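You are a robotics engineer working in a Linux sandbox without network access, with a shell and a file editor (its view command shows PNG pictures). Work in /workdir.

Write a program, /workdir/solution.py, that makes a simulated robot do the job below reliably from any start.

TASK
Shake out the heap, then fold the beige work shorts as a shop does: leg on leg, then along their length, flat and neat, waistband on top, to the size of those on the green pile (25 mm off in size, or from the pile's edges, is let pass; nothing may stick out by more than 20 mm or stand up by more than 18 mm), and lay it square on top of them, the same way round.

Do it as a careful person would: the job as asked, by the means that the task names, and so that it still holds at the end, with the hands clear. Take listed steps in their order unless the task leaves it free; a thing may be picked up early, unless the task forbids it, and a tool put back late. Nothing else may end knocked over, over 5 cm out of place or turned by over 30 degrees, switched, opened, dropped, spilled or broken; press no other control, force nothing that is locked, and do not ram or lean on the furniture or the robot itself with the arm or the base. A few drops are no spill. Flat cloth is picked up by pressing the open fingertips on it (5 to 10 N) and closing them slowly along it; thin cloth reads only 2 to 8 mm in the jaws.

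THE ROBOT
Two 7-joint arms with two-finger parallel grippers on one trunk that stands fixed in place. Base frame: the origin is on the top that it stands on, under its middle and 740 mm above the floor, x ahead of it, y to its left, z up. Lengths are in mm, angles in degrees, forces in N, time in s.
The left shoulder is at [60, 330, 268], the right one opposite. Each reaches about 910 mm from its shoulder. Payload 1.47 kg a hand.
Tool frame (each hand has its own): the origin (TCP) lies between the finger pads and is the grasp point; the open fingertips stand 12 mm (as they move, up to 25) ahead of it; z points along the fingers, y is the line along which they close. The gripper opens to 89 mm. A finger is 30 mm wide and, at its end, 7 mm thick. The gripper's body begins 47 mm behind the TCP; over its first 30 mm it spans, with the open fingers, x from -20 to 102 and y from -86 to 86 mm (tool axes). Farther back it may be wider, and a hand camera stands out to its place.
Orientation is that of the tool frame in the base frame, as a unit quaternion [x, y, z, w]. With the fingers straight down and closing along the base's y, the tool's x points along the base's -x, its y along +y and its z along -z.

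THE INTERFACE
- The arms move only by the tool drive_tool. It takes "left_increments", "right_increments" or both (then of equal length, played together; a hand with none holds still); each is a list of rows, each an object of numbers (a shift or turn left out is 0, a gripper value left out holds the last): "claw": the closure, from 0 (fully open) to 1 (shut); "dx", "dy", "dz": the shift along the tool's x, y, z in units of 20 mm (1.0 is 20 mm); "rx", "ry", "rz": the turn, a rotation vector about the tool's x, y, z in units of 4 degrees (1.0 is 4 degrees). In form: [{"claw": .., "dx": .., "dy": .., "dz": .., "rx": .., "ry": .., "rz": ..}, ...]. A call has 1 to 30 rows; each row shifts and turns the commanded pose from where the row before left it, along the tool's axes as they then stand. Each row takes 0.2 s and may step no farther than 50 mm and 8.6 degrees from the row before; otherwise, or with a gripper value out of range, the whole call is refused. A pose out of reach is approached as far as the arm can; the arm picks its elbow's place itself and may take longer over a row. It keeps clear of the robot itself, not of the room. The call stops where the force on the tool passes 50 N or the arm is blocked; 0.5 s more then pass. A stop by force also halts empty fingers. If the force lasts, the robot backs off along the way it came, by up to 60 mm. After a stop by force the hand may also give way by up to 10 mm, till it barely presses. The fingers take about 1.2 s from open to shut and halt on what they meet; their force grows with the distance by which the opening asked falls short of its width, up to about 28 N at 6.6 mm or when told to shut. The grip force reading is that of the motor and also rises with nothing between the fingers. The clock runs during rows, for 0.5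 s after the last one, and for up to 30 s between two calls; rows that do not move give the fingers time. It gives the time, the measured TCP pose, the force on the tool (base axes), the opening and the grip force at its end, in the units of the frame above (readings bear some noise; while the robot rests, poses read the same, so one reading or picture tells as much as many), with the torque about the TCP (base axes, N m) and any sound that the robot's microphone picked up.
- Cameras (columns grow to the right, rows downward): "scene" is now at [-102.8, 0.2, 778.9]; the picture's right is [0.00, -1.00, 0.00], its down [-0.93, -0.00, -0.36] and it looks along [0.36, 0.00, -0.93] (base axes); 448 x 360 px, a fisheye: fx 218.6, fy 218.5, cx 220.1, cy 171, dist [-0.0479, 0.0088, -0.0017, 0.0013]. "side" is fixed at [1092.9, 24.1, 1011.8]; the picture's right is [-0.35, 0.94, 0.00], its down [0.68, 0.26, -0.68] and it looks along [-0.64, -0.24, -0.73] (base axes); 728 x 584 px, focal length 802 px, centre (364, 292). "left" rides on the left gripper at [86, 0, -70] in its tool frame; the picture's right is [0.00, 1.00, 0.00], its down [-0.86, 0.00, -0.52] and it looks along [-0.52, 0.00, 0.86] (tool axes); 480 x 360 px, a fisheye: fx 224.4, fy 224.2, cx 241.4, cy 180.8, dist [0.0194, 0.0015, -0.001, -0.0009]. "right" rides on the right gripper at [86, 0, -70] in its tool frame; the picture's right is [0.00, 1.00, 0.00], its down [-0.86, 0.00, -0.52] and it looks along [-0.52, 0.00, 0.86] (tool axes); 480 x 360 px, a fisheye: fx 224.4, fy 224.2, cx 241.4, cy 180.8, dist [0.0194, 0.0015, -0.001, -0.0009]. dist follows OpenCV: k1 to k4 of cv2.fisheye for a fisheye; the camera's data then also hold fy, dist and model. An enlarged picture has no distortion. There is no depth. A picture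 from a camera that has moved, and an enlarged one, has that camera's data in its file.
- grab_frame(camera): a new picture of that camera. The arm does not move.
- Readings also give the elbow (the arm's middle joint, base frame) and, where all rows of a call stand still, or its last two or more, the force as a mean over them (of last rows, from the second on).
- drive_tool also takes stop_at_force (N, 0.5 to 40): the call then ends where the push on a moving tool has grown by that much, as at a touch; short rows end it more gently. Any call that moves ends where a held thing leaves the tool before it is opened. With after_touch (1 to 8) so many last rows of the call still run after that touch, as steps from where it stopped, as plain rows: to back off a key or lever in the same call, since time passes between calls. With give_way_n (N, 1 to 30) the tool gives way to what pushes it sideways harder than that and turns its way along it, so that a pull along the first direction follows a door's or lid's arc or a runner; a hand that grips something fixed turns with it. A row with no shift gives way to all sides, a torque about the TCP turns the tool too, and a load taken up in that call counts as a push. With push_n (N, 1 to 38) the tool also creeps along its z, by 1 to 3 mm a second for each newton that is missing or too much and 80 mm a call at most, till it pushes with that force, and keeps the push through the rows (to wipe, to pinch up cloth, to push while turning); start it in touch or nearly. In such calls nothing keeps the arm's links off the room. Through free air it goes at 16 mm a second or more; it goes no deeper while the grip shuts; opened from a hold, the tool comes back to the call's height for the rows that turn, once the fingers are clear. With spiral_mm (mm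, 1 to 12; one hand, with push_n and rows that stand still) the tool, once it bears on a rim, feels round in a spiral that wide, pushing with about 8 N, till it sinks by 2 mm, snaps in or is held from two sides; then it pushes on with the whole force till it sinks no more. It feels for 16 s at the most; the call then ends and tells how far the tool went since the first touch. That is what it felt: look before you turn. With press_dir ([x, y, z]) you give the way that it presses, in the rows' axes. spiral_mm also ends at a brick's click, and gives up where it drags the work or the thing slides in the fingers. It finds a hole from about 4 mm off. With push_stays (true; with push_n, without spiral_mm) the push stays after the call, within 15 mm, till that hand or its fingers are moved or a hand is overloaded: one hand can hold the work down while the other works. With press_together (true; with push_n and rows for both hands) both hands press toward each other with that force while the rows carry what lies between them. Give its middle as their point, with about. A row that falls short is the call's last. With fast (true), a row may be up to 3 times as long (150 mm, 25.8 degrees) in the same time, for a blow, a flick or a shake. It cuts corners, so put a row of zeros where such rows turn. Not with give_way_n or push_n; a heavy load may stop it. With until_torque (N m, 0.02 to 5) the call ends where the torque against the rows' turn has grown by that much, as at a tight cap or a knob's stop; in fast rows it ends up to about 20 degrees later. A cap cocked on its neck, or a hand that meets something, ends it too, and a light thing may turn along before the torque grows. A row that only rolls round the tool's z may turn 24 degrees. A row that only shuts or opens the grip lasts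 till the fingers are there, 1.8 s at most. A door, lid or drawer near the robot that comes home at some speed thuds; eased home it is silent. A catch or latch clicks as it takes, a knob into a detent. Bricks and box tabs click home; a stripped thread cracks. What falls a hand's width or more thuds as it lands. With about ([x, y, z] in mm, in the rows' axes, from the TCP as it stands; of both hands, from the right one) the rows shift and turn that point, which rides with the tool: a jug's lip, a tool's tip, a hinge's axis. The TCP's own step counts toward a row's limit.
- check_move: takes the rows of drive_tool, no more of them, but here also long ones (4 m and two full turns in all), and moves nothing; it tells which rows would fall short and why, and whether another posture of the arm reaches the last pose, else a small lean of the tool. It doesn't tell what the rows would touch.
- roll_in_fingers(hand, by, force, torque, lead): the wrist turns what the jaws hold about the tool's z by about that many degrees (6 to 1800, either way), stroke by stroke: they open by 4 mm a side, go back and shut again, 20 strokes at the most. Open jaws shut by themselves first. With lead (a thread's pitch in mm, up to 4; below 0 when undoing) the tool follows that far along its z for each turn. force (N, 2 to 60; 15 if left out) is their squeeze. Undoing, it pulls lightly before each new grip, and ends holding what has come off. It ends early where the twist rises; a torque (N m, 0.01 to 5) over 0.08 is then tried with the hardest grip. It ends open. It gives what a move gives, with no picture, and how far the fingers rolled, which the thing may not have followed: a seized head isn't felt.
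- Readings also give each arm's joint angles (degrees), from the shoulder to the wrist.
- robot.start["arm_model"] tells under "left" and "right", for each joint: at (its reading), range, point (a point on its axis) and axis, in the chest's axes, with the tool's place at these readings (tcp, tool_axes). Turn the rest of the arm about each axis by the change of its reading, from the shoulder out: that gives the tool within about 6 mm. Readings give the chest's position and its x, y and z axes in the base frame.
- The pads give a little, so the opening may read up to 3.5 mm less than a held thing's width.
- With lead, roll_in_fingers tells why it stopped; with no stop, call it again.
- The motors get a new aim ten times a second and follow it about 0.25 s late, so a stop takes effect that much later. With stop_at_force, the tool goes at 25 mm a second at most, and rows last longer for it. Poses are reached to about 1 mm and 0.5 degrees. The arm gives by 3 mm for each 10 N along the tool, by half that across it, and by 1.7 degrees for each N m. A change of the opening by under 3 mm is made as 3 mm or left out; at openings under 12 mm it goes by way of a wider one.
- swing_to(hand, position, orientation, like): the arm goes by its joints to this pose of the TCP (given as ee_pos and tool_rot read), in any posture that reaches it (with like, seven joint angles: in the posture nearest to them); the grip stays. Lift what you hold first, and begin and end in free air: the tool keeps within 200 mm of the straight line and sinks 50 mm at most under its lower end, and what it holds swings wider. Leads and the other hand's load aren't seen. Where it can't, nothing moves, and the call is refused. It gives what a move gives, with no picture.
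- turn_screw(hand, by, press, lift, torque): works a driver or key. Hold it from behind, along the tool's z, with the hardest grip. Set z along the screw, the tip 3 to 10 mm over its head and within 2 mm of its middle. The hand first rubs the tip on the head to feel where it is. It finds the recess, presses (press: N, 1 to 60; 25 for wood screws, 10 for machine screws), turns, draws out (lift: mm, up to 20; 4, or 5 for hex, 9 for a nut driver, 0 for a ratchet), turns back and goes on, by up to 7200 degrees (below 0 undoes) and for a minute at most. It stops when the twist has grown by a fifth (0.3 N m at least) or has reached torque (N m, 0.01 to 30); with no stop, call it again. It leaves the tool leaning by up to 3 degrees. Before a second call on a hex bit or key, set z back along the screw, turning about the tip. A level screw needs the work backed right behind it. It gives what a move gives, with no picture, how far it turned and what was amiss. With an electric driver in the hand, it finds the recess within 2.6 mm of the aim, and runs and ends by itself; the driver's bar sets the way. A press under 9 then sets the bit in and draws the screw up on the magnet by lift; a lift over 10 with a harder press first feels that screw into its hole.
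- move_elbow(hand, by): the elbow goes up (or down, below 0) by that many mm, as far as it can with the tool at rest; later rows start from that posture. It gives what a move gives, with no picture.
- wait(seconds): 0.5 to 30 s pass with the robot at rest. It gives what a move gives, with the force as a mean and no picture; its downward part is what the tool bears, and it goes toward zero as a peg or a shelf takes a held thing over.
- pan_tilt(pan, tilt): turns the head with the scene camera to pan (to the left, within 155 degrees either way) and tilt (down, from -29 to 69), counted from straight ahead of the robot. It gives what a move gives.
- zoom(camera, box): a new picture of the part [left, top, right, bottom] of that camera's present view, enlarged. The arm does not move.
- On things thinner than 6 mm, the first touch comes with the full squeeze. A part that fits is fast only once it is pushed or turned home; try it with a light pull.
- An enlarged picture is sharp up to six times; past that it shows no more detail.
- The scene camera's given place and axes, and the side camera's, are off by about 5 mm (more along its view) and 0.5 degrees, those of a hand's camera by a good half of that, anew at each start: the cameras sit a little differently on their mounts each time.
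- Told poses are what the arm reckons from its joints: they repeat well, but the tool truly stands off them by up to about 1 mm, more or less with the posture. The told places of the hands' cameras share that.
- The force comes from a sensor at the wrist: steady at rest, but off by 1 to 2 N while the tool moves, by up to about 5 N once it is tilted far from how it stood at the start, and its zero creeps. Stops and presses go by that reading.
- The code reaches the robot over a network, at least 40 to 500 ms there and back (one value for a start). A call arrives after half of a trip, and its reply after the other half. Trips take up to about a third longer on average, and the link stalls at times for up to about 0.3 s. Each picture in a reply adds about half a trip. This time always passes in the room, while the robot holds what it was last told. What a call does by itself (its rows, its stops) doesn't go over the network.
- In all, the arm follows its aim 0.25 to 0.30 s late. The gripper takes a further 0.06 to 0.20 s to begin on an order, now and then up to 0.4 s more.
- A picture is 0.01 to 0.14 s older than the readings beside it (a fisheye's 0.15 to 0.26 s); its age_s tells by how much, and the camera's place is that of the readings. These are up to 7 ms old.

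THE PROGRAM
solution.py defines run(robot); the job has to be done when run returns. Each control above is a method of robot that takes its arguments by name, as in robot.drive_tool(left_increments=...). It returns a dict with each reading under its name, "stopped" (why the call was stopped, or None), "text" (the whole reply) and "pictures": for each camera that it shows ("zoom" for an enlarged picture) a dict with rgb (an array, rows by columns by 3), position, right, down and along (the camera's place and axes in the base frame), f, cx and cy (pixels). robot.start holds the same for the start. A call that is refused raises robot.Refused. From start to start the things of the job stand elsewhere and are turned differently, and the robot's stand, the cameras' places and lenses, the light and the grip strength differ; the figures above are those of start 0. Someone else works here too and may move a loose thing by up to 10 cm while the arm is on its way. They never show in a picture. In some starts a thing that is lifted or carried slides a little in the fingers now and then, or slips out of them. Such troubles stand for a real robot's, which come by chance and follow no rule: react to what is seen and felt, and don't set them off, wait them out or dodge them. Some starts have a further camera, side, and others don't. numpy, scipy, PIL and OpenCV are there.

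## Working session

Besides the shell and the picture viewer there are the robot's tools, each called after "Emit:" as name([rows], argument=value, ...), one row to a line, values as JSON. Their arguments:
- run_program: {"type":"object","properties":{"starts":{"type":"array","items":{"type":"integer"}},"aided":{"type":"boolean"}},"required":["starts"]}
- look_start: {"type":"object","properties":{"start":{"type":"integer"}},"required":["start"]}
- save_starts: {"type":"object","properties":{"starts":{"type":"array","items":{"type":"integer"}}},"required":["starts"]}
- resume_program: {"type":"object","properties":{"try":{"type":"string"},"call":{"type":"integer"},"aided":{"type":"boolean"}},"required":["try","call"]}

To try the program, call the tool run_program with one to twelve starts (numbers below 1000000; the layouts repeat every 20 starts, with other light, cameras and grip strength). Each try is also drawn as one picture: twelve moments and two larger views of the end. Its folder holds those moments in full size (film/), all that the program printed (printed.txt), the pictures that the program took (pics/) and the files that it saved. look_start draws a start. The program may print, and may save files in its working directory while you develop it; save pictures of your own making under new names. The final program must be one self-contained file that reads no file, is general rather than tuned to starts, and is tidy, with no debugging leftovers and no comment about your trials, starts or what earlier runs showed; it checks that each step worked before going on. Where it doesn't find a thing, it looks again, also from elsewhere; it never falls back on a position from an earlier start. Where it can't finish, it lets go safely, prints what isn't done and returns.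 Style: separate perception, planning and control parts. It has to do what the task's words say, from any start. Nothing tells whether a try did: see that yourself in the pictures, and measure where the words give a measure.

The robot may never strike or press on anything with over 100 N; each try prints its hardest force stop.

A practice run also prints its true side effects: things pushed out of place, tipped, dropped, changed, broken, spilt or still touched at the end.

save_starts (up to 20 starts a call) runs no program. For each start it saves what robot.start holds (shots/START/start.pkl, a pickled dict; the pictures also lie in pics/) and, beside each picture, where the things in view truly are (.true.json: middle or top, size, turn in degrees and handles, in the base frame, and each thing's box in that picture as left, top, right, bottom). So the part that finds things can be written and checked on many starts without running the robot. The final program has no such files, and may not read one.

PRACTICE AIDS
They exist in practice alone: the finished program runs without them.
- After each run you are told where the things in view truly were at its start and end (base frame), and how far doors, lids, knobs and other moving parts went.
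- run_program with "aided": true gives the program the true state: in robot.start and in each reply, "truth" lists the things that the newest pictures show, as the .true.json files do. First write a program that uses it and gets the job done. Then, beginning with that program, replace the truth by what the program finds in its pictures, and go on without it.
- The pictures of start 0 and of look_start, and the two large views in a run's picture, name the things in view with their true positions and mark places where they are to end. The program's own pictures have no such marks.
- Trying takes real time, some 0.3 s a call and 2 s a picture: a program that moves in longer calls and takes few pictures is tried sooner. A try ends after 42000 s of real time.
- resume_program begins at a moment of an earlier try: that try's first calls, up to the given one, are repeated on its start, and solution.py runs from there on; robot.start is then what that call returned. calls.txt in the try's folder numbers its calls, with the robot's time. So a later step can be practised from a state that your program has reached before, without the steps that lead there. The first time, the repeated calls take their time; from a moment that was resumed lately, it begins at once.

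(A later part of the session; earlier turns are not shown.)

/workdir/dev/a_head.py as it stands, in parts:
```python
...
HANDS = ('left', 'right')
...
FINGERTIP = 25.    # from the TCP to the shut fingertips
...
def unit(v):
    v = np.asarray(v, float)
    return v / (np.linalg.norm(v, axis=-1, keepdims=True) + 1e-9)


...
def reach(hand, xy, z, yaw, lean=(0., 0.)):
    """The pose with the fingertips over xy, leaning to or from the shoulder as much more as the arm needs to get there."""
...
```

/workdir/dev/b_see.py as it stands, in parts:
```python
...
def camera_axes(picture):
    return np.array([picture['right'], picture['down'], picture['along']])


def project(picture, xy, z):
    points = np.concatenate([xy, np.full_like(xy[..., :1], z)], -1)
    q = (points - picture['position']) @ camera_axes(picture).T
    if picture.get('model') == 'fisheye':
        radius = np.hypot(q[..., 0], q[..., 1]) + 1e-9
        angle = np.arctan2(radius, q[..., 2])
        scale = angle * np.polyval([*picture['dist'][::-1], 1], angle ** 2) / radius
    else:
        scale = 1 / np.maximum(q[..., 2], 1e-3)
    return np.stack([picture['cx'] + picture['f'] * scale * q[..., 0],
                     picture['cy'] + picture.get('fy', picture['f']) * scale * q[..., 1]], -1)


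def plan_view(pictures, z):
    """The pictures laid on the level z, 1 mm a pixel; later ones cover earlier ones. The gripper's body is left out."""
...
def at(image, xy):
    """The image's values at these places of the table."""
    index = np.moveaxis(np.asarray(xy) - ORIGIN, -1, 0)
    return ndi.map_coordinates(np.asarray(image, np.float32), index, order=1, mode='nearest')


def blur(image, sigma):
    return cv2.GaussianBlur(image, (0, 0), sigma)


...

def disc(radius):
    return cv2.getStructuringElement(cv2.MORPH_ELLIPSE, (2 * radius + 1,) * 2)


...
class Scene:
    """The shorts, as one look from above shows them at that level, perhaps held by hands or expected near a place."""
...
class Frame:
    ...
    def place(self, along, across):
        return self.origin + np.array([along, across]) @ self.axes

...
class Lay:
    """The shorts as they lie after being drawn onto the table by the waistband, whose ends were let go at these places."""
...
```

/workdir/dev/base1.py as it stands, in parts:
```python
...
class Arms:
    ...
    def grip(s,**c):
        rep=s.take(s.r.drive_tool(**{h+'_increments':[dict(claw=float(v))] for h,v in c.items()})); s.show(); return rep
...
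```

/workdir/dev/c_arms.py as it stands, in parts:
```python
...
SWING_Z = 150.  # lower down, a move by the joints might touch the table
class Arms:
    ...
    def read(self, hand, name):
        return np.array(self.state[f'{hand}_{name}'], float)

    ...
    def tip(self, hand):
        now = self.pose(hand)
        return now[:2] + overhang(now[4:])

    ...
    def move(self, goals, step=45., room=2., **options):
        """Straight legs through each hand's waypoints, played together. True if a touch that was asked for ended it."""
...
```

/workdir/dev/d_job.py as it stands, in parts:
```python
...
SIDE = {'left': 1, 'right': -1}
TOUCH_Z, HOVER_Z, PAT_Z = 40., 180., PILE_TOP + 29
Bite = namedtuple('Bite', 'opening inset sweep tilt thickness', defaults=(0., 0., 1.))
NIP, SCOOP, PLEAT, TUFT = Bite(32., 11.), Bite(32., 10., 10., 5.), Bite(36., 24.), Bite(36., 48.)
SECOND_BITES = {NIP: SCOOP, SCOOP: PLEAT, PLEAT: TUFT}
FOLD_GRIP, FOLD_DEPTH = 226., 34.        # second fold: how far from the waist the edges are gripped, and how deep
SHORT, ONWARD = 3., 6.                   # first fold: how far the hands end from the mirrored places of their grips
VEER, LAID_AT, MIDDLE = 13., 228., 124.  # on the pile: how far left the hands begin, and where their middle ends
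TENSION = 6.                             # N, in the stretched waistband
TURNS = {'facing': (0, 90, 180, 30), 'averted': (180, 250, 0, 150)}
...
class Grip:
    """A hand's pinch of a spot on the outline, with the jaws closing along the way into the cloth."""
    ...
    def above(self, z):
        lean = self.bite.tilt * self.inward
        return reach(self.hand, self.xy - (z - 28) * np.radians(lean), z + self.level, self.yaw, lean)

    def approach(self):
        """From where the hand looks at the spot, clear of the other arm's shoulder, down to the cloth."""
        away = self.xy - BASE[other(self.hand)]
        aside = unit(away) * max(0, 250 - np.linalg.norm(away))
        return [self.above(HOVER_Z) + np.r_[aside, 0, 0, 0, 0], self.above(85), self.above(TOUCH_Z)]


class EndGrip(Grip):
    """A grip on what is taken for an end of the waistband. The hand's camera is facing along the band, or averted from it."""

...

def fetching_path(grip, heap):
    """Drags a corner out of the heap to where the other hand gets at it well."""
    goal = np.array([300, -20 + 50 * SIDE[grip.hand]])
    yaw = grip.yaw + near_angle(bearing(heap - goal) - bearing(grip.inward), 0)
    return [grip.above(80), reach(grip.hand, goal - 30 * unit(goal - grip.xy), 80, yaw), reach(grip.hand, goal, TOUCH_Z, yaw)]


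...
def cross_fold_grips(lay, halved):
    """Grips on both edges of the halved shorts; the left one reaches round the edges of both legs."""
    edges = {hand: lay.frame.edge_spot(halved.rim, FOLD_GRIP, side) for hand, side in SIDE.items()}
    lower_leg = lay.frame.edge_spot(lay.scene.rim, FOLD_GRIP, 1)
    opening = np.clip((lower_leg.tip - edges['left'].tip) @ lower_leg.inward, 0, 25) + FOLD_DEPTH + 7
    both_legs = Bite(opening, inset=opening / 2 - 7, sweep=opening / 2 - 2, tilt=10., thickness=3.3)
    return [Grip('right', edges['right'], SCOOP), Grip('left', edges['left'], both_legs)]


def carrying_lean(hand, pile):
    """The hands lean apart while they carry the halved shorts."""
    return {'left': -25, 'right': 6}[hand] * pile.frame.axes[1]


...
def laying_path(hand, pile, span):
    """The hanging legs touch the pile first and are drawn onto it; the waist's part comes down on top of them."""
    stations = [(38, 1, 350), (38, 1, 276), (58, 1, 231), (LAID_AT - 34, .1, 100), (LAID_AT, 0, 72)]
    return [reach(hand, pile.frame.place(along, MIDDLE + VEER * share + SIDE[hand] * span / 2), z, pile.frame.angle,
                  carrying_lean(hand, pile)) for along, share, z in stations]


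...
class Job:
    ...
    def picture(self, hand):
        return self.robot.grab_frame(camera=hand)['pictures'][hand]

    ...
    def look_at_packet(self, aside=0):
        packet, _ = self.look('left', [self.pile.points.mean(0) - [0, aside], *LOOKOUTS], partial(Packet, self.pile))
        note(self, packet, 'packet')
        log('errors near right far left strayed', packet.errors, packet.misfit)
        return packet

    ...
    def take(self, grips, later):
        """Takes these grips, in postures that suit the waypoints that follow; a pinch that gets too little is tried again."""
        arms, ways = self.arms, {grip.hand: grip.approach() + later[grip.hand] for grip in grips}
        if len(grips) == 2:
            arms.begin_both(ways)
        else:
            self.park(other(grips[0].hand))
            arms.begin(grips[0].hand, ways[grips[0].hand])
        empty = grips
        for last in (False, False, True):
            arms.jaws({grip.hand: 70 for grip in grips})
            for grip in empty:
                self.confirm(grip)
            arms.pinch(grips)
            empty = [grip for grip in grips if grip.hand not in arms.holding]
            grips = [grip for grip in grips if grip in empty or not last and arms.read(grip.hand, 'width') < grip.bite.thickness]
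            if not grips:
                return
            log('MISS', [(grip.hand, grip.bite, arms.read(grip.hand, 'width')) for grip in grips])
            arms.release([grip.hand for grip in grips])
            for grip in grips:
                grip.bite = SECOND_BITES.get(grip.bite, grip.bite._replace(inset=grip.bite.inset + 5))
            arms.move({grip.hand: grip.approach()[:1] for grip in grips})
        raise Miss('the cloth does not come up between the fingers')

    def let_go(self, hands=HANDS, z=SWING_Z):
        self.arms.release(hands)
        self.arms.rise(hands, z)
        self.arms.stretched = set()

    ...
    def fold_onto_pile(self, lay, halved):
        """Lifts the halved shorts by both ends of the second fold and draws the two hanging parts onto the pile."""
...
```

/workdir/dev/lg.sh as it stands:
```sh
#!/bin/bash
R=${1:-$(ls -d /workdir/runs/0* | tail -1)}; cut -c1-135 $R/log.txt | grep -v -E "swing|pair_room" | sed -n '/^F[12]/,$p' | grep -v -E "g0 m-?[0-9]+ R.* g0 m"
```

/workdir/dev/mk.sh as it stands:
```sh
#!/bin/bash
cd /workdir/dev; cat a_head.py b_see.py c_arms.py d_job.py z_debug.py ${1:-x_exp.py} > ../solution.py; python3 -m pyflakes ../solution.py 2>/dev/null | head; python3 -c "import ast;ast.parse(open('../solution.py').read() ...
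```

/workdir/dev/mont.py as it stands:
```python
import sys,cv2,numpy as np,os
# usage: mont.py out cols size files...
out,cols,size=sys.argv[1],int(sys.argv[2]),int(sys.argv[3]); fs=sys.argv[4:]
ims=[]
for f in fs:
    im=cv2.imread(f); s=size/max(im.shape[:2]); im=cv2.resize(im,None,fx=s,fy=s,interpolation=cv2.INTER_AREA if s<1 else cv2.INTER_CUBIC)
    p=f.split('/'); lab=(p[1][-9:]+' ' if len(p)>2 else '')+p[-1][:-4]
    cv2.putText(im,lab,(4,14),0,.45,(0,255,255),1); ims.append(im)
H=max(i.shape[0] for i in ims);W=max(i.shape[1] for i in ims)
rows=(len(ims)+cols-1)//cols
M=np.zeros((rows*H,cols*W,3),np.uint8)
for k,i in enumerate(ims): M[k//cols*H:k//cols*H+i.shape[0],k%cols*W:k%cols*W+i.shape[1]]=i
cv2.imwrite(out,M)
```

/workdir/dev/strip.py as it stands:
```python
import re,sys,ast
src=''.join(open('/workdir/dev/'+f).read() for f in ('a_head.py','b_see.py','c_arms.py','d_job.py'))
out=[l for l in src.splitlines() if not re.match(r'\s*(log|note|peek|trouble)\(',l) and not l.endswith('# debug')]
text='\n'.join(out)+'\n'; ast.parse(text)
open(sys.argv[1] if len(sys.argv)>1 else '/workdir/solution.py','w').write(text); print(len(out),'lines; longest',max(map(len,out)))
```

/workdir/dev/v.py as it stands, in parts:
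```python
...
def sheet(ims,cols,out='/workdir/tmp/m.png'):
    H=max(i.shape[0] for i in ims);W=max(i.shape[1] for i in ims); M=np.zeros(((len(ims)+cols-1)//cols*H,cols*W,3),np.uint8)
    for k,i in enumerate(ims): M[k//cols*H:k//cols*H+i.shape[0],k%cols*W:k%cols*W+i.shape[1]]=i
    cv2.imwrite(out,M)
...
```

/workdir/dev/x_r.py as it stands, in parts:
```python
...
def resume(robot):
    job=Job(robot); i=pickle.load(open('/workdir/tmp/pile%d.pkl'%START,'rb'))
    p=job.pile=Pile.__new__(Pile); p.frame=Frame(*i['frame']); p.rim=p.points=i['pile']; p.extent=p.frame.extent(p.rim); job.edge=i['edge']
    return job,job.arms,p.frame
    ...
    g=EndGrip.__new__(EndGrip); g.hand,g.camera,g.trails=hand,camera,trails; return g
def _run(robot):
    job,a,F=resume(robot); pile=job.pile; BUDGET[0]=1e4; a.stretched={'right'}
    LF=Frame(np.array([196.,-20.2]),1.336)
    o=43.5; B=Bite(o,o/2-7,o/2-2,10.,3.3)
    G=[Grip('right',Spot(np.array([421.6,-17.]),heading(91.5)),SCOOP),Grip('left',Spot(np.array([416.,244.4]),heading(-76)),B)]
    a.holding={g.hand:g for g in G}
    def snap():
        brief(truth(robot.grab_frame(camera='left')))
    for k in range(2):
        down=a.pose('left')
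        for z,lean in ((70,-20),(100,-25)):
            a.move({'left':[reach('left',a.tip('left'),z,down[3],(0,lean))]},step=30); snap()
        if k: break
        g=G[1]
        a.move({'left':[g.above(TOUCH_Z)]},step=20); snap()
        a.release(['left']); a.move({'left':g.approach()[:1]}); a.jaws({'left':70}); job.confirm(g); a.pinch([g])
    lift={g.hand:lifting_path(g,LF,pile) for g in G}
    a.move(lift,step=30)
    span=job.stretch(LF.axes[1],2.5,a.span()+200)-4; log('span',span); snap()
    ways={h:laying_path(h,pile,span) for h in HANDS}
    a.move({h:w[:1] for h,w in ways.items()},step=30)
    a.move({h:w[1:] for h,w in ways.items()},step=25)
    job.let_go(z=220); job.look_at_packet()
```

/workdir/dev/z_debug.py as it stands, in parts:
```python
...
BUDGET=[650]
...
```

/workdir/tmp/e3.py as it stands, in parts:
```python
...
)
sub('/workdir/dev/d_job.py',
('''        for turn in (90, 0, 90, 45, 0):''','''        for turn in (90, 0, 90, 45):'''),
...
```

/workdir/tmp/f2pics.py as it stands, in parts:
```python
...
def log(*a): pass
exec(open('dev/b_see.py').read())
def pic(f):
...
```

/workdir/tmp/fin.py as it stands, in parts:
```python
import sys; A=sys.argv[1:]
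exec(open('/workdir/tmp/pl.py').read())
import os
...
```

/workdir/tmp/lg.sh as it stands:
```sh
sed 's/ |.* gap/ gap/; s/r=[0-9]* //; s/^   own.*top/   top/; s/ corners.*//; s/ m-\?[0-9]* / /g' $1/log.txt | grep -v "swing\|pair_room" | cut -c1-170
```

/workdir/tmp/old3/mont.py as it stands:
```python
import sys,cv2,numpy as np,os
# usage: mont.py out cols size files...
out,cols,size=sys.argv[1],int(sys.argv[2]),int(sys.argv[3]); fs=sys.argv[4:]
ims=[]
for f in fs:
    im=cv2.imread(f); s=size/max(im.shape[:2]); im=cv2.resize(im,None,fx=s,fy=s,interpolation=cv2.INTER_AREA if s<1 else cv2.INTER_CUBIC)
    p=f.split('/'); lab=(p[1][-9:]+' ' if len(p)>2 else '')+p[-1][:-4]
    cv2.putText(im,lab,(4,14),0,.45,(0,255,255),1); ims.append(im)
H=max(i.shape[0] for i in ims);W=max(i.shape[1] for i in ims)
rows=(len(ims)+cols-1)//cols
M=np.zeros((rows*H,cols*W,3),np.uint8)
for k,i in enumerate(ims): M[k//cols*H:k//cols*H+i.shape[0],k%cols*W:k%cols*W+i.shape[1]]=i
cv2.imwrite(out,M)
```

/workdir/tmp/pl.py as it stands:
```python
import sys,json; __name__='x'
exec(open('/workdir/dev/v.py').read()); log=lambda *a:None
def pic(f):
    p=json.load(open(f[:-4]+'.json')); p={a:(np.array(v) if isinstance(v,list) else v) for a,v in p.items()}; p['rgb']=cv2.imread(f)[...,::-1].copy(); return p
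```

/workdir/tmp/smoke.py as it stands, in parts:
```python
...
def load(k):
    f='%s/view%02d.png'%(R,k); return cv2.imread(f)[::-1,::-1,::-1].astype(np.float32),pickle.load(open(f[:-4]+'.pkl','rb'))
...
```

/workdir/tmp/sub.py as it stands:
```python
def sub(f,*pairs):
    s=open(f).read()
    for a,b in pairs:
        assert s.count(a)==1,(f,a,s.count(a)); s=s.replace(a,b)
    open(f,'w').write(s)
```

View /workdir/tmp/m.png

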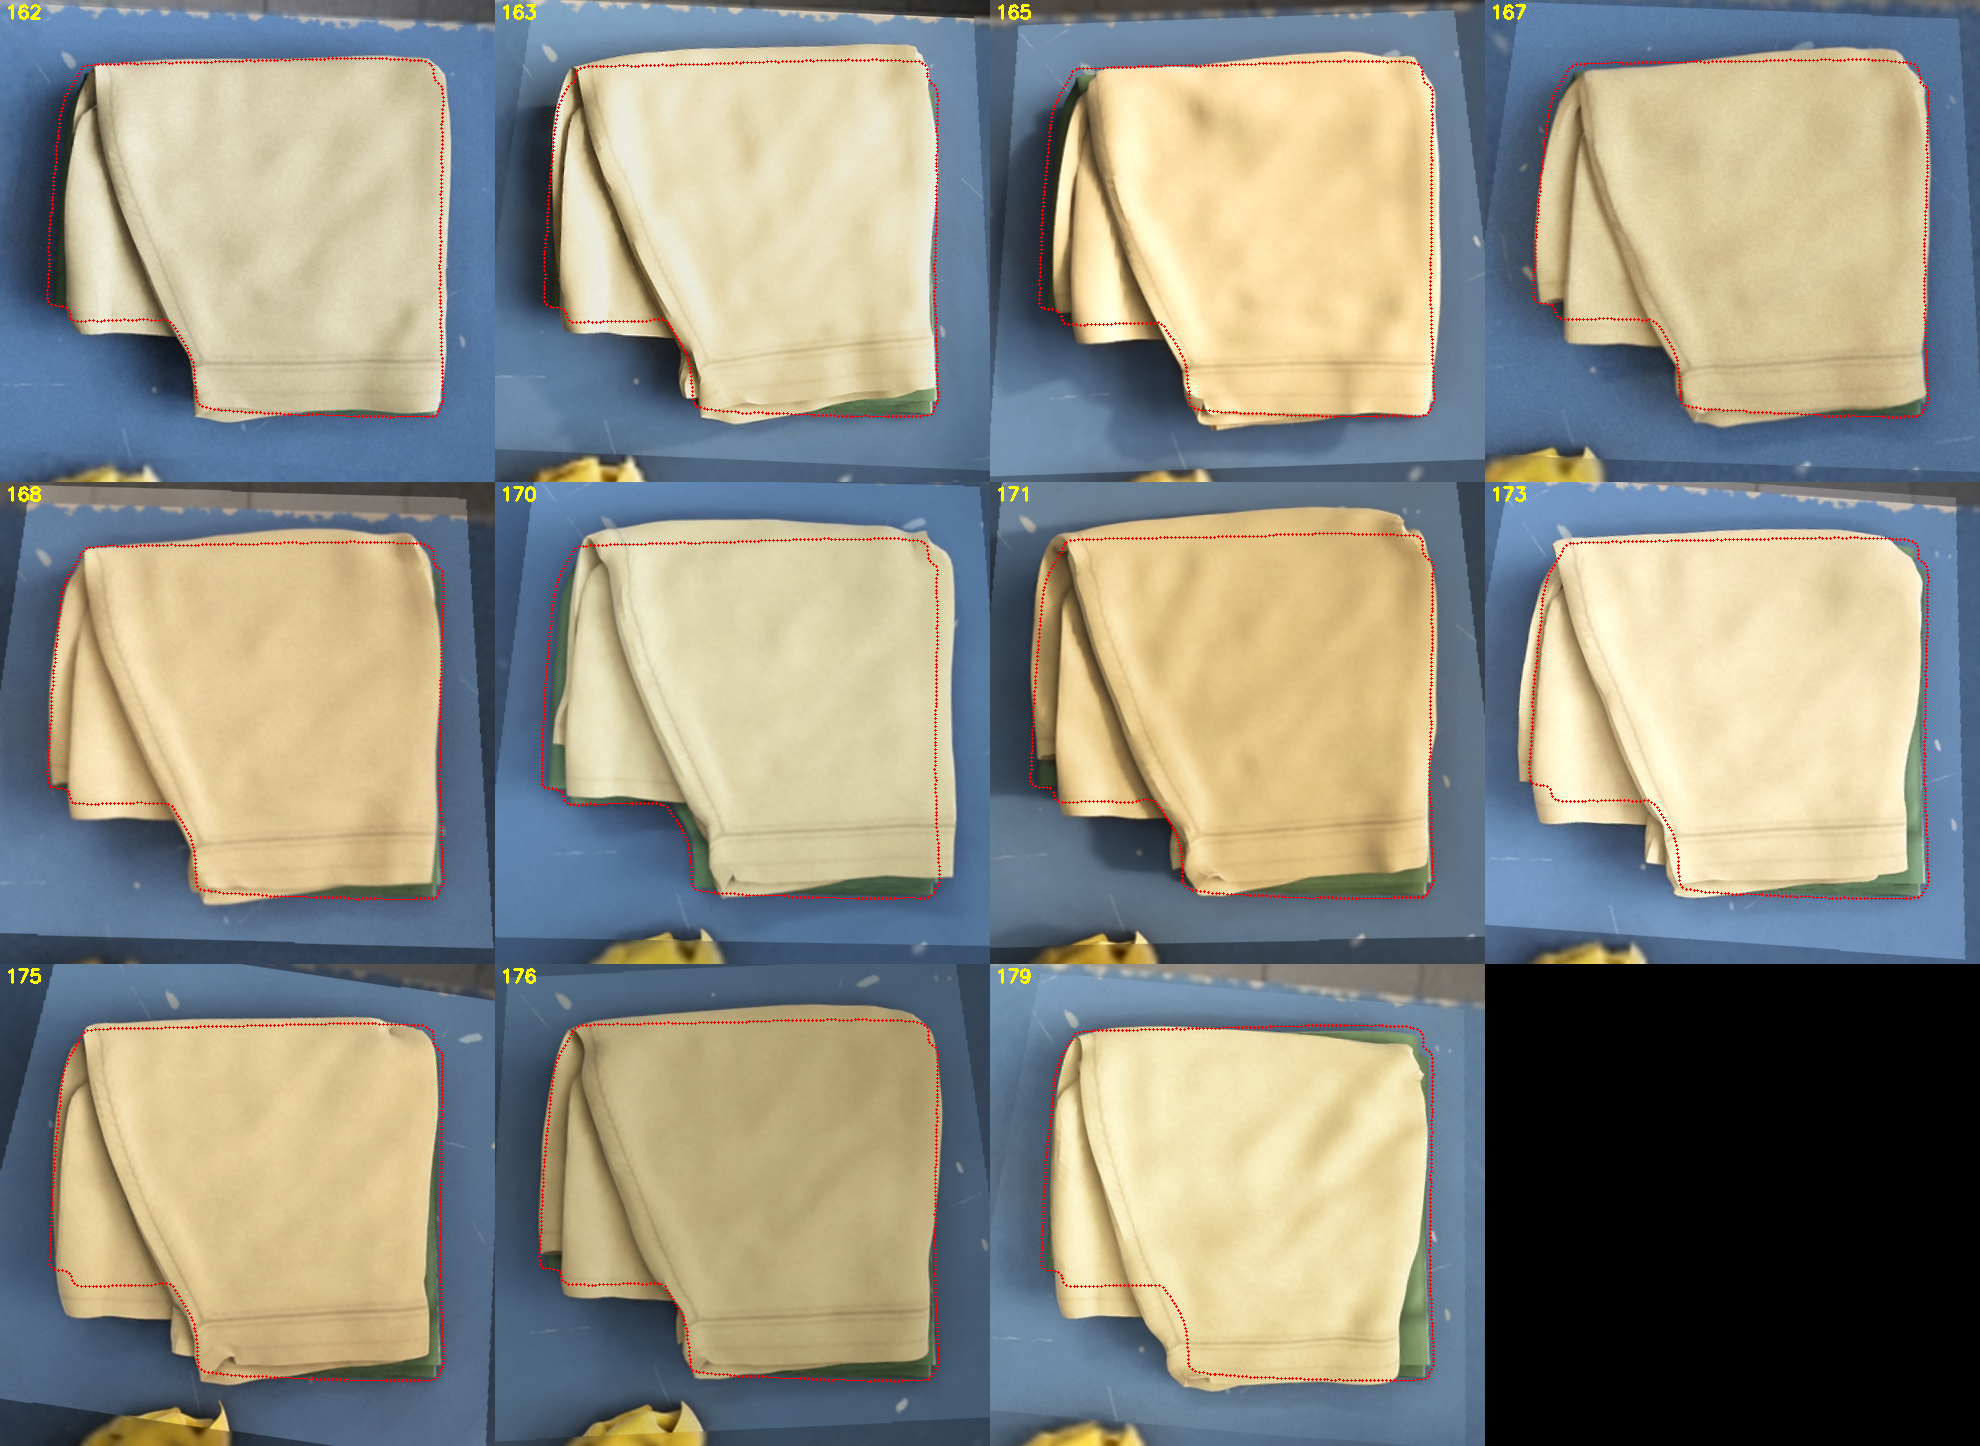

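```bash
cd /workdir; cat tmp/sub.py; python3 - <<'E'
import sys; sys.path.insert(0,'tmp')
from sub import sub
sub('dev/d_job.py',
("Bite = namedtuple('Bite', 'opening inset sweep tilt thickness', defaults=(0., 0., 1.))","Bite = namedtuple('Bite', 'opening inset sweep tilt', defaults=(0., 0.))"),
("VEER, LAID_AT, MIDDLE = 13., 228., 124.  # on the pile: how far left the hands begin, and where their middle ends\n",
 "VEER, LAID_AT, MIDDLE = 13., 225., 124.  # on the pile: how far left the hands begin, and where their middle ends\n"
 "SKEW = 6.                                # and how far the left hand goes ahead of the right one\n"),
("""        return [self.above(HOVER_Z) + np.r_[aside, 0, 0, 0, 0], self.above(85), self.above(TOUCH_Z)]
""","""        return [self.above(HOVER_Z) + np.r_[aside, 0, 0, 0, 0], self.above(85), self.above(TOUCH_Z)]

    def bite_deeper(self):
        self.bite = SECOND_BITES.get(self.bite, self.bite._replace(inset=self.bite.inset + 5))
"""),
("""def fetching_path(grip, heap):""",'''class LegsGrip(Grip):
    """A grip round the edges of both legs: the outer finger sweeps them, so many mm deep, up to the inner one."""
    THICKNESS = 3.3

    def __init__(self, hand, spot, depth):
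        super().__init__(hand, spot)
        self.depth = 0
        self.bite_deeper(depth)

    def bite_deeper(self, by=5):
        self.depth += by
        opening = self.depth + 7
        self.bite = Bite(opening, inset=opening / 2 - 7, sweep=opening / 2 - 2, tilt=10.)

    def peeking_path(self, tip):
        """From where the fingertips have shut, up and leaning so that the camera sees beneath them, and down again."""
        return [reach(self.hand, tip + shift * self.inward, z, self.yaw, lean * self.inward)
                for shift, z, lean in ((8, 100, 25), (-10, TOUCH_Z, 10))]


def fetching_path(grip, heap):'''),
("""    opening = np.clip((lower_leg.tip - edges['left'].tip) @ lower_leg.inward, 0, 25) + FOLD_DEPTH + 7
    both_legs = Bite(opening, inset=opening / 2 - 7, sweep=opening / 2 - 2, tilt=10., thickness=3.3)
    return [Grip('right', edges['right'], SCOOP), Grip('left', edges['left'], both_legs)]
""","""    hidden = np.clip((lower_leg.tip - edges['left'].tip) @ lower_leg.inward, 0, 25)
    return [Grip('right', edges['right'], SCOOP), LegsGrip('left', edges['left'], hidden + FOLD_DEPTH)]
"""),
('''"""Grips on both edges of the halved shorts; the left one reaches round the edges of both legs."""''','''"""Grips on both edges of the halved shorts; the left one goes deeper where the upper leg hides the lower one's edge."""'''),
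("""    stations = [(38, 1, 350), (38, 1, 276), (58, 1, 231), (LAID_AT - 34, .1, 100), (LAID_AT, 0, 72)]
    return [reach(hand, pile.frame.place(along, MIDDLE + VEER * share + SIDE[hand] * span / 2), z, pile.frame.angle,
                  carrying_lean(hand, pile)) for along, share, z in stations]
""","""    stations = [(35, 1, 350), (35, 1, 276), (55, 1, 231), (LAID_AT - 34, .1, 100), (LAID_AT, 0, 72)]
    aside = SIDE[hand] * np.array([SKEW, span]) / 2 @ pile.frame.axes
    return [reach(hand, pile.frame.place(along, MIDDLE + VEER * share) + aside, z, pile.frame.angle, carrying_lean(hand, pile))
            for along, share, z in stations]
"""),
("grip in empty or not last and arms.read(grip.hand, 'width') < grip.bite.thickness]","grip in empty or isinstance(grip, LegsGrip) and not last and self.lacks_a_leg(grip)]"),
("""                grip.bite = SECOND_BITES.get(grip.bite, grip.bite._replace(inset=grip.bite.inset + 5))
""","""                grip.bite_deeper()
"""),
("""    def let_go(self, hands=HANDS, z=SWING_Z):""",'''    def lacks_a_leg(self, grip):
        """Whether the jaws hold too little, or the lower leg stays behind as they lift the edge. They then put it back."""
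        arms, hand = self.arms, grip.hand
        if arms.read(hand, 'width') < grip.THICKNESS:
            return True
        up, down = grip.peeking_path(arms.tip(hand))
        arms.move({hand: [up]}, step=30)
        stays = shows_cloth(self.picture(hand), arms.tip(hand) - 22 * grip.inward, up[2] - FINGERTIP)
        if stays:
            arms.move({hand: [down]}, step=20)
        return stays

    def let_go(self, hands=HANDS, z=SWING_Z):'''))
sub('dev/b_see.py',("def disc(radius):",'''def shows_cloth(picture, place, z):
    """Whether the picture has the shorts' warm colour at this place, and not the table's blue, be it in the shade."""
    red, _, blue = np.moveaxis(blur(plan_view([picture], z), 2), -1, 0)
    return at(red - blue, [place])[0] > 0


def disc(radius):'''))
E
cat > tmp/peek.py <<'E'
import sys; A=sys.argv[1:]
exec(open('/workdir/tmp/pl.py').read())
ims=[]
for d in A:
  for f in sorted(glob.glob(d+'/pics/*left.png')):
    j=json.load(open(f[:-4]+'.json'))
    if not 150<j['position'][2]<185: continue
    p=pic(f); R=camera_axes(p); T=np.array([[0,1,0],[-.856,0,-.517],[-.517,0,.856]]); M=R.T@T
    tcp=p['position']-M@[86,0,-70]; tip=tcp+25*M[:,2]; inw=unit(M[:2,2])
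    v=blur(plan_view([p],tcp[2]-25),2); w=at(v[...,0]-v[...,2],tip[:2]-np.arange(0,60,3)[:,None]*inw)
    print(f[5:],tcp.round(),'edge',3*np.flatnonzero(w>0).max(initial=0),w.round().astype(int).tolist(),shows_cloth(p,tip[:2]-22*inw,tcp[2]-25))
    im=p['rgb'][...,::-1].copy(); uv=project(p,tip[:2]-22*inw,tcp[2]-25); cv2.circle(im,tuple(uv.round().astype(int).tolist()),3,(0,0,255),-1); cv2.putText(im,d[-3:],(5,18),0,.6,(0,255,255),2); ims.append(im)
sheet(ims,4)
E
python3 tmp/peek.py runs/059_start164; awk 'length>130' dev/[abcd]_*.py | grep -v "log(" 
```

```text
def sub(f,*pairs):
    s=open(f).read()
    for a,b in pairs:
        assert s.count(a)==1,(f,a,s.count(a)); s=s.replace(a,b)
    open(f,'w').write(s)
059_start164/pics/149_left.png [426. 221.  99.] edge 36 [15, 9, 15, 30, 43, 53, 60, 65, 70, 74, 74, 52, 1, -27, -33, -35, -35, -35, -36, -36] True
059_start164/pics/167_left.png [426. 212.  99.] edge 9 [57, 47, 28, 4, -6, -8, -9, -11, -14, -18, -24, -29, -32, -34, -34, -35, -35, -35, -36, -36] False
            grips = [grip for grip in grips if grip in empty or isinstance(grip, LegsGrip) and not last and self.lacks_a_leg(grip)]
```

```bash
cd /workdir; python3 - <<'E'
import sys; sys.path.insert(0,'tmp')
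from sub import sub
sub('dev/d_job.py',
("""            grips = [grip for grip in grips if grip in empty or isinstance(grip, LegsGrip) and not last and self.lacks_a_leg(grip)]
""","""            grips = [grip for grip in grips
                     if grip in empty or isinstance(grip, LegsGrip) and not last and self.lacks_a_leg(grip)]
"""))
E
python3 dev/strip.py; python3 tmp/undef.py solution.py; wc -l solution.py; sed -n 108,260p solution.py; grep -n "log(\|debug\|trouble\|note(" solution.py; cat tmp/smoke.py | head -60
```

```text
1482 lines; longest 130
unused globals ['run']
unused members []
unknown members ['THICKNESS']
1482 solution.py
    """Cuts the hands' waypoints into equally many short steps."""
    paths = {hand: [] for hand in ways}
    for i in range(1, len(next(iter(ways.values())))):
        legs = {hand: way[i] - way[i - 1] for hand, way in ways.items()}
        n = max(max(np.linalg.norm(d[:3]) / step, (abs(d[3]) + np.linalg.norm(d[4:])) / turn) for d in legs.values())
        n = max(1, int(np.ceil(n)))
        for hand, d in legs.items():
            paths[hand] += [ways[hand][i - 1] + d * k / n for k in range(1, n + 1)]
    return paths


def gap(body, other_body):
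    """How far (about mm) two arms are apart."""
    return min(cdist(own, theirs).min() - own_radius - their_radius
               for own, own_radius in zip(body, RADII) for theirs, their_radius in zip(other_body, RADII))


def off_dead_point(q):
    """How far (0 to 1) a posture is from that in which the shoulder cannot move the elbow every way."""
    return np.hypot(np.sin(np.radians(q[1])), np.cos(np.radians(q[2])))


class Chain:
    """One arm's kinematics, to foresee where its elbow goes along a path."""

    def __init__(self, hand, start):
        model, chest = start['arm_model'][hand], np.array(start['chest position'])
        self.hand = hand
        self.points, self.axes = np.array(model['point']) + chest, unit(model['axis'])
        self.zero, self.range = np.array(model['at']), np.array(model['range'])
        self.tcp, self.tool = np.array(model['tcp']) + chest, np.array(model['tool_axes']).T

    def forward(self, q):
        turns = Rot.from_rotvec(self.axes * np.radians(q - self.zero)[:, None]).as_matrix()
        frame, shift, points, axes = np.eye(3), np.zeros(3), [], []
        for point, axis, turn in zip(self.points, self.axes, turns):
            points.append(frame @ point + shift)
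            axes.append(frame @ axis)
            shift, frame = shift + frame @ (point - turn @ point), frame @ turn
        return frame @ self.tcp + shift, frame @ self.tool, np.array(points), np.array(axes)

    def yaw_guess(self, q):
        """The hand's yaw, counted on past half a turn as the last joint is."""
        tcp, tool, _, _ = self.forward(np.r_[q[:6], 0])
        untwisted = pose_of(tcp, Rot.from_matrix(tool).as_quat(), bearing(tcp[:2] - BASE[self.hand]))
        return untwisted[3] + (q[6] if self.hand == 'left' else -q[6])

    def solve(self, q, target, rounds=3, swivel=None):
        """Least joint motion to the target, if asked with the elbow swung that far left. Gives the joints and the miss."""
        goal = rotation(target).as_matrix()
        for _ in range(rounds):
            tcp, tool, points, axes = self.forward(q)
            error = np.r_[(target[:3] - tcp) / 300, Rot.from_matrix(goal @ tool.T).as_rotvec()]
            jac = np.vstack([np.cross(axes, tcp - points).T / 300, axes.T])
            if swivel is not None:
                line = unit(points[5] - points[1])
                left = unit(np.cross([0, 0, 1], line))
                normal = heading(-swivel) @ [left, np.cross(line, left)]
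                error = np.r_[error, normal @ (points[1] - points[3]) / 600]
                jac = np.vstack([jac, np.r_[np.cross(axes[:3], points[3] - points[:3]) @ normal / 600, np.zeros(4)]])
            step = np.degrees(jac.T @ np.linalg.solve(jac @ jac.T + 1e-4 * np.eye(len(jac)), error))
            q = np.clip(q + step * min(1, 20 / (np.abs(step).max() + 1e-9)), *self.range.T)
        return q, 300 * np.linalg.norm(error[:6])

    def body(self, q):
        """Points along the arm's links, from the elbow's housing on, and round its hand."""
        tcp, tool, points, axes = self.forward(q)
        elbow, wrist = points[3], points[5]
        links = [np.linspace(elbow - 70 * axes[3], points[4], 5), np.linspace(elbow, points[4], 5), points[6],
                 np.linspace(points[1], elbow, 4), np.linspace(wrist, tcp - 110 * tool[:, 2], 3), points[1] + 125 * axes[1]]
        return np.vstack(links), tcp + HAND_OUTLINE @ tool.T

    def room(self, q):
        """How far (about mm) this posture is from the wall, the head's pole, the joints' ends and the shoulder's dead point."""
        links, hand = self.body(q)
        ends = np.minimum(q - self.range[:, 0], self.range[:, 1] - q).min()
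        wall, pole = min(links[:, 1].min() - 45, hand[:, 1].min() - 10) - WALL_Y, np.hypot(*links[:11, :2].T).min() - 70
        return min(wall, pole, 16 + 120 * off_dead_point(q), links[5, 2] - 200, 8 * (ends - 3), 5 * (q[3] - 25), 5 * (q[5] + 30))

    def follow(self, q, path):
        """The postures that the arm will take along the path, and the least room among them."""
        postures, least = [q], self.room(q)
        for target in path:
            q, miss = self.solve(q, target)
            if miss > 2:
                q, miss = self.solve(q, target, 8)
            postures.append(q)
            least = min(least, self.room(q), 100 - 20 * miss)
        return postures, least

    def postures(self, target, seed):
        """Elbow-up postures that reach the target, with the elbow at different places."""
        q = np.array(SEEDS[seed], float)
        tcp, tool, _, _ = self.forward(q)
        first = pose_of(tcp, Rot.from_matrix(tool).as_quat(), 0)
        twist = np.clip(first[3] - target[3], -170, 170)
        q[6] += twist if self.hand == 'right' else -twist
        first[3] -= twist
        swivels = SWIVELS[seed]
        for between in np.linspace(first, target, 12):
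            q, _ = self.solve(q, between, 3, np.median(swivels) if seed == 'right' else None)
        return [self.solve(self.solve(q, target, 10, swivel)[0], target)[0] for swivel in swivels]

    def best_posture(self, ways, now=None, stretched=False, other_body=None):
        """The posture to begin these waypoints in, and the least room along them."""
        path = sample({self.hand: np.array([ways[0], *ways])}, 60, 15)[self.hand]
        postures, options = self.postures(ways[0], 'stretched' if stretched else self.hand), []
        if now is not None and np.linalg.norm(self.forward(now)[0] - ways[0][:3]) < 30:
            postures += [self.solve(now + [roll, 0, -roll, 0, 0, 0, 0], ways[0], 10)[0] for roll in (-40, -25, -12, 12, 25, 40)]
        for q in postures:
            room, effort = self.follow(q, path)[1], 0
            if other_body is not None:
                room = min(room, gap(self.body(q), other_body) - 20)
            if now is not None:
                room = min(room, min(self.room(k) for k in np.linspace(now, q, 8)[1:]) + 25 + 2 * max(0, -self.room(now)))
                effort = np.abs(q - now)[:3].max()
            options.append((min(room, 60) - .05 * abs(q[4]) - .08 * effort, room, q))
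        _, room, q = max(options, key=lambda option: option[0])
        return q, room


def best_pair(chains, ways, stretched):
    """The postures for both arms to begin their waypoints in, so that they keep clear of each other too."""
    paths = sample({hand: np.array(way) for hand, way in ways.items()}, 70, 20)
    options = {hand: [] for hand in HANDS}
    for hand, chain in chains.items():
        for q in chain.postures(ways[hand][0], 'stretched' if hand in stretched else hand):
            postures, room = chain.follow(q, paths[hand])
            options[hand].append((q, room, [chain.body(k) for k in postures]))
    pairs = []
    for left, left_room, left_bodies in options['left']:
        for right, right_room, right_bodies in options['right']:
            rooms = np.minimum([left_room, right_room, min(map(gap, left_bodies, right_bodies)) - 35], 70)
            pairs.append((rooms.min() + .2 * rooms.sum() - .05 * abs(left[4]), {'left': left, 'right': right}, rooms))
    best = max(pairs, key=lambda pair: pair[0])
    return best[1]


# ---------------------------------------------------------------- perception

WAIST, HIPS = 378., 515.  # the widths of such shorts when they lie flat
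PILE_TOP = 32.
ORIGIN = np.array([40., -500.])
GRID = np.stack(np.meshgrid(np.arange(760.), np.arange(1260.), indexing='ij'), -1) + ORIGIN
TINTS = {'table': (-.25, .22), 'beige': (.17, -.39), 'green': (-.18, -.3), 'grey': (0, -.02), 'yellow': (.2, -1.5),
         'wood': (.55, -.45)}  # the logarithms of red and of blue over green


def camera_axes(picture):
    return np.array([picture['right'], picture['down'], picture['along']])


def project(picture, xy, z):
301:    tint = np.log((smooth[..., [0, 2]] + 4) / (smooth[..., 1:2] + 4))
383:        light = np.log(picture['rgb'].mean(-1, dtype=np.float32) + 8)
579:    light = np.log(cv2.remap(picture['rgb'], uv[..., 0], uv[..., 1], cv2.INTER_LINEAR).mean(-1, dtype=np.float32) + 8)
# whole flow on the kinematic mock with saved views in place of looks
exec(open('/workdir/dev/mock.py').read())
import glob
R=sys.argv[1]; order=[int(k) for k in sys.argv[2].split(',')]; drops=dict(d.split('=') for d in sys.argv[3:])
log=lambda *a:print('  ',*[str(x)[:60] for x in a]) if a[0] not in ('make_room','pair_room','half right') else None
def load(k):
    f='%s/view%02d.png'%(R,k); return cv2.imread(f)[::-1,::-1,::-1].astype(np.float32),pickle.load(open(f[:-4]+'.pkl','rb'))
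cur=[None]; plan_view=lambda *a:cur[0][0]
class M(Mock):
    w={'left':4.5,'right':4.5}
    def rep(s,st=None):
        r=Mock.rep(s,st); r.update({h+'_width':s.w[h] for h in HANDS}); return r
    def drive_tool(s,**k):
        if 'push_n' in k: s.w.update({h:4.5 for h in HANDS if h+'_increments' in k})
        return Mock.drive_tool(s,**k)
    def zoom(s,**k): return {'pictures':{'zoom':None}}
r=M(); j=Job(r); r.job=j; j.confirm=lambda g:None; box_round=lambda *a:None
def look(hand,places,kind):
    goto(j,hand,places[0])
    if kind is Pile: cur[0]=load(1)
    else: k=order.pop(0); print('VIEW',k); cur[0]=load(k)
    return kind([]),None
j.look=look
ST=[p for t in 'abc' for p in pickle.load(open('/workdir/runs/047_start102/stereo_%s.pkl'%t,'rb'))[0]]
box_over=lambda *a:'st'; j.picture=lambda h:None; j.enlarge=lambda h,b:ST.pop(0) if b=='st' else None; keep_stereo=lambda *a:None
def examine(c,p):
    o=min(cur[0][1]['corners'],key=lambda o:np.linalg.norm(o['tip']-c.tip)); c.stitches=o.get('stitches',0); c.band=o['band']
Corner.examine=examine
def trouble(job,stage,hand=None,ways=None):
    if stage in drops:
        who=drops.pop(stage); hand=hand or who
        if ways: job.arms.move({h:w[:2] for h,w in ways.items()},step=30)
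        print('DROP',stage,hand); r.w[hand]=0; job.arms.call('wait'); job.arms.check_hold()
try: print('result',j.work()); j.clear_away()
except IndexError as e:
    if order: raise
    print('out of views')
r.report('end')
```

```bash
cd /workdir; python3 - <<'E'
s=open('dev/x_r.py').read()
s=s[:s.index('def _run')]+'''def _run(robot):
    global plan_view
    job,a,F=resume(robot); pile=job.pile; BUDGET[0]=1e4
    pv=plan_view
    def scene(k):
        global plan_view
        plan_view=lambda *x:cv2.imread('/workdir/keep/164_view%02d.png'%k)[::-1,::-1,::-1].astype(np.float32)
        return Scene([])
    lay=Lay(scene(3),{'left':np.array([193.,162]),'right':np.array([198.,-194])}); halved=scene(4); plan_view=pv
    def pinch(grips):
        a.holding={g.hand:g for g in grips}; del a.pinch,a.jaws,job.confirm,a.begin_both
    a.pinch=pinch; a.jaws=job.confirm=a.begin_both=lambda *x:None
    job.fold_onto_pile(lay,halved); job.look_at_packet()
'''
open('dev/x_r.py','w').write(s)
E
for k in 03 04; do cp runs/057_start164/view$k.png keep/164_view$k.png; done; dev/mk.sh x_r.py
```

```text
(no output)
```

Emit:
resume_program(try="057_start164", call=117, aided=true)

```text
start 164: the program ran to its end; ended at 250 s after 25 calls; force stops 0; side effects: none; picture: runs/060_start164/film.png
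truly, at the start (base frame, mm): beige work shorts middle [516.0, -270.0, 30.0], its own corners (two of the hem, then the upper outer ends) [[565.0, -280.0, 1.0], [564.0, -168.0, 1.0], [449.0, -142.0, 4.0], [419.0, -283.0, 3.0]], the middle of its top edge [495.0, -188.0, 1.0], 19% lying open
truly, at the end (base frame, mm): beige work shorts middle [470.0, 488.0, 45.0], its own corners (two of the hem, then the upper outer ends) [[410.0, 637.0, 34.0], [363.0, 632.0, 30.0], [351.0, 548.0, 40.0], [329.0, 509.0, 51.0]], the middle of its top edge [347.0, 363.0, 33.0], 31% lying open
```

```bash
cd /workdir; sh tmp/lg.sh runs/060_start164; python3 tmp/peek.py runs/060_start164; python3 dev/mont.py tmp/m.png 4 400 $(ls runs/060_start164/pics/*.png | head -12)
```

```text
lay [193.3 162. ] [ 198.5 -194.3] 356.3862482308994 [196.  -20.2] 1.335878820989393 7.0955434 521.8923228904691
F2 [array([422., -17.]), array([416. , 242.8])]
t=207.7 drive L[424, 214, 100, 14, 6, -25] F[ 0.2  0.1 -0.5] w2.7 g7 R[421, 1, 31, 2, 0, 5] F[ 0.6 -0.6 -0.1] w2.4 g27  gap 110
t=209.5 drive L[421, 224, 40, 14, 3, -10] F[ 0.  -1.3 -0.2] w2.7 g6 R[421, 1, 32, 2, 0, 5] F[0.5 0.3 0. ] w2.4 g27  gap 59
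MISS [('left', Bite(opening=np.float64(43.063062194696776), inset=np.float64(14.531531097348388), sweep=np.float64(19.531531097348388), tilt=10.0), array(2.7))]
t=211.0 drive L[421, 225, 40, 14, 2, -10] F[ 0.   0.3 -0.1] w39.9 g0 R[421, 1, 31, 2, 0, 5] F[ 0.6 -0.4  0. ] w2.4 g27  gap 60
t=212.5 drive L[418, 237, 109, 14, 2, -10] F[ 0.7  0.1 -0.1] w39.9 g0 R[421, 1, 31, 2, 0, 5] F[ 0.6 -0.5  0.3] w2.4 g27  gap 104
t=213.5 drive L[413, 256, 180, 14, 3, -10] F[0.1 0.5 0.1] w39.9 g0 R[421, 1, 31, 2, 0, 5] F[ 0.6 -0.6  0.1] w2.4 g27  gap 151
t=215.0 drive L[412, 256, 180, 14, 2, -10] F[ 0.1  0.1 -0.3] w69.9 g0 R[421, 1, 31, 2, 0, 5] F[ 0.5 -0.6 -0.1] w2.4 g27  gap 151
t=216.5 drive L[412, 256, 180, 14, 2, -10] F[0.2 0.1 0. ] w48.0 g0 R[421, 1, 31, 2, 0, 5] F[ 0.7 -0.5  0.1] w2.4 g27  gap 151
t=218.2 drive L[419, 232, 40, 14, 2, -10] F[0.3 0.4 0.1] w48.0 g0 R[421, 1, 31, 2, 0, 5] F[ 0.4 -0.4  0. ] w2.4 g27  gap 65
t=221.6 drive L[426, 208, 29, 13, 3, -10] F[-0.8  2.3  8.4] w7.2 g20 R[421, 1, 31, 2, 0, 5] F[ 0.4 -0.3 -0.1] w2.4 g27  gap 44
t=223.0 drive L[426, 206, 36, 13, 2, -10] F[ 0.3 -0.6  3.6] w3.9 g27 R[421, 1, 31, 2, 0, 5] F[ 0.5 -0.4  0. ] w2.4 g27  gap 43
t=224.4 drive L[425, 205, 98, 14, 6, -24] F[ 0.2 -0.3 -1. ] w3.9 g27 R[421, 1, 31, 2, 0, 5] F[ 0.3 -0.4  0.2] w2.4 g27  gap 101
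t=228.1 drive L[425, 219, 355, 1, 2, -25] F[ 0.3 -2.  -1.9] w3.9 g27 R[431, 1, 355, 1, 0, 6] F[ 0.5  1.8 -1.4] w2.4 g27  gap 74
t=229.3 drive L[425, 224, 354, 2, 2, -25] F[ 0.4 -2.8 -1.7] w3.9 g27 R[430, 3, 354, 1, 0, 6] F[ 0.6  2.9 -1.3] w2.4 g27 stopped in row 2 (left hand): the force on the too
span 203.41358372923213
t=232.8 drive L[354, 580, 352, 5, 3, -25] F[-0.1 -0.5 -1.7] w3.9 g27 R[364, 352, 351, 5, 10, 30] F[ 0.4  0.2 -1.1] w2.4 g27  gap 116
t=236.9 drive L[544, 582, 72, 5, 2, -25] F[-0.8  0.6  1.2] w3.9 g26 R[548, 355, 72, 6, 25, 42] F[-0.3 -0.3 -0.2] w2.4 g27  gap 140
t=238.4 drive L[544, 582, 71, 5, 2, -25] F[-0.5 -0.3  0.1] w39.9 g0 R[548, 355, 72, 6, 25, 42] F[ 0.1 -0.1 -0.1] w40.5 g0  gap 139
t=240.0 drive L[542, 612, 135, 6, 2, -25] F[0.  0.7 0.1] w39.9 g0 R[522, 308, 119, 6, 25, 42] F[0.5 0.2 0. ] w40.5 g0  gap 203
t=241.6 drive L[541, 612, 220, 6, 0, 0] F[ 0.   0.2 -0.2] w39.9 g0 R[515, 300, 220, 6, 16, 23] F[ 0.6 -0.2  0.2] w40.5 g0  gap 167
t=248.5 drive L[358, 479, 490, 0, 15, 0] F[ 0.   0.2 -0.1] w80.1 g0 R[250, -335, 850, 0, 70, 0] F[ 0.3 -0.1 -0.1] w40.5 g0  gap 436
VIEW 1 packet t=248
   top 82.0
errors near right far left strayed [-4.6  0.5 -0.8  5.2  0. ] 5.229523143998563
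060_start164/pics/147_left.png [425. 214. 101.] edge 39 [11, 9, 17, 32, 39, 46, 59, 68, 73, 78, 81, 83, 73, 22, -25, -36, -38, -38, -39, -39] True
060_start164/pics/159_left.png [426. 205.  99.] edge 6 [52, 37, 16, -1, -5, -6, -9, -13, -16, -20, -25, -30, -34, -36, -36, -37, -37, -37, -37, -38] False
```

View /workdir/tmp/m.png

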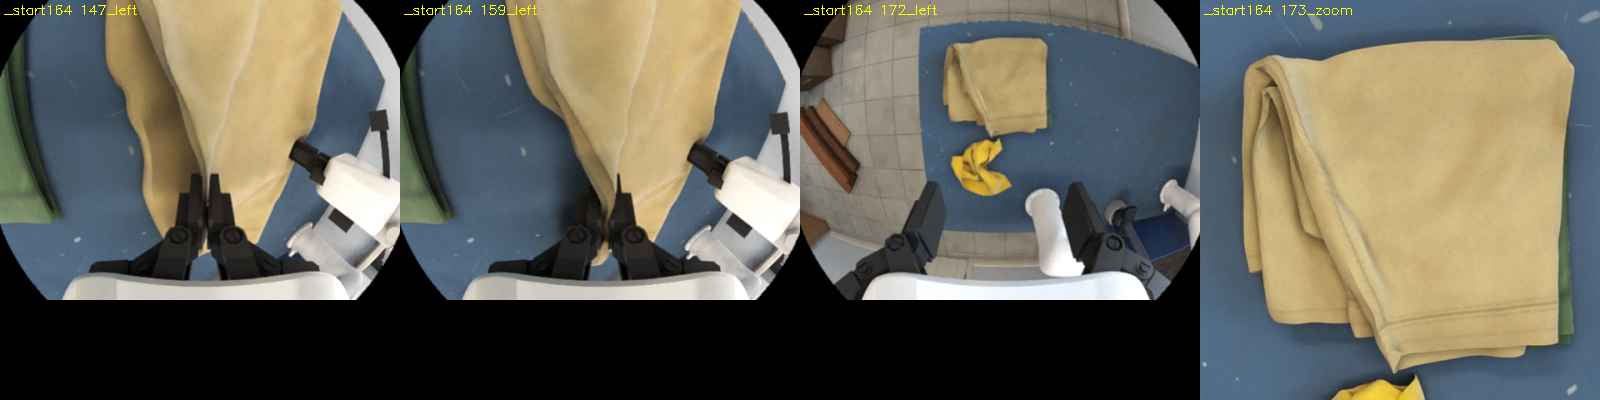

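```bash
cd /workdir; python3 dev/strip.py; python3 tmp/undef.py solution.py; cp solution.py bak/solution061.py; tar czf bak/dev061.tgz dev/*.py dev/*.sh; ls runs | sed 's/.*start//' | sort -n | uniq | tr '\n' ' '
```

```text
1482 lines; longest 130
unused globals ['run']
unused members []
unknown members ['THICKNESS']
0 1 2 3 4 5 6 7 8 9 10 11 12 13 14 15 16 17 19 21 22 23 29 32 33 35 37 38 39 40 41 42 43 44 45 47 48 49 51 52 55 57 58 60 62 64 65 66 67 68 70 71 72 73 79 80 84 85 86 87 88 90 93 94 96 100 101 102 104 105 106 107 108 109 110 112 113 114 116 120 121 122 123 124 125 126 127 128 129 130 131 132 133 135 137 138 139 140 141 143 146 148 149 152 154 156 157 158 159 162 163 164 165 167 168 170 171 173 175 176 179 
```

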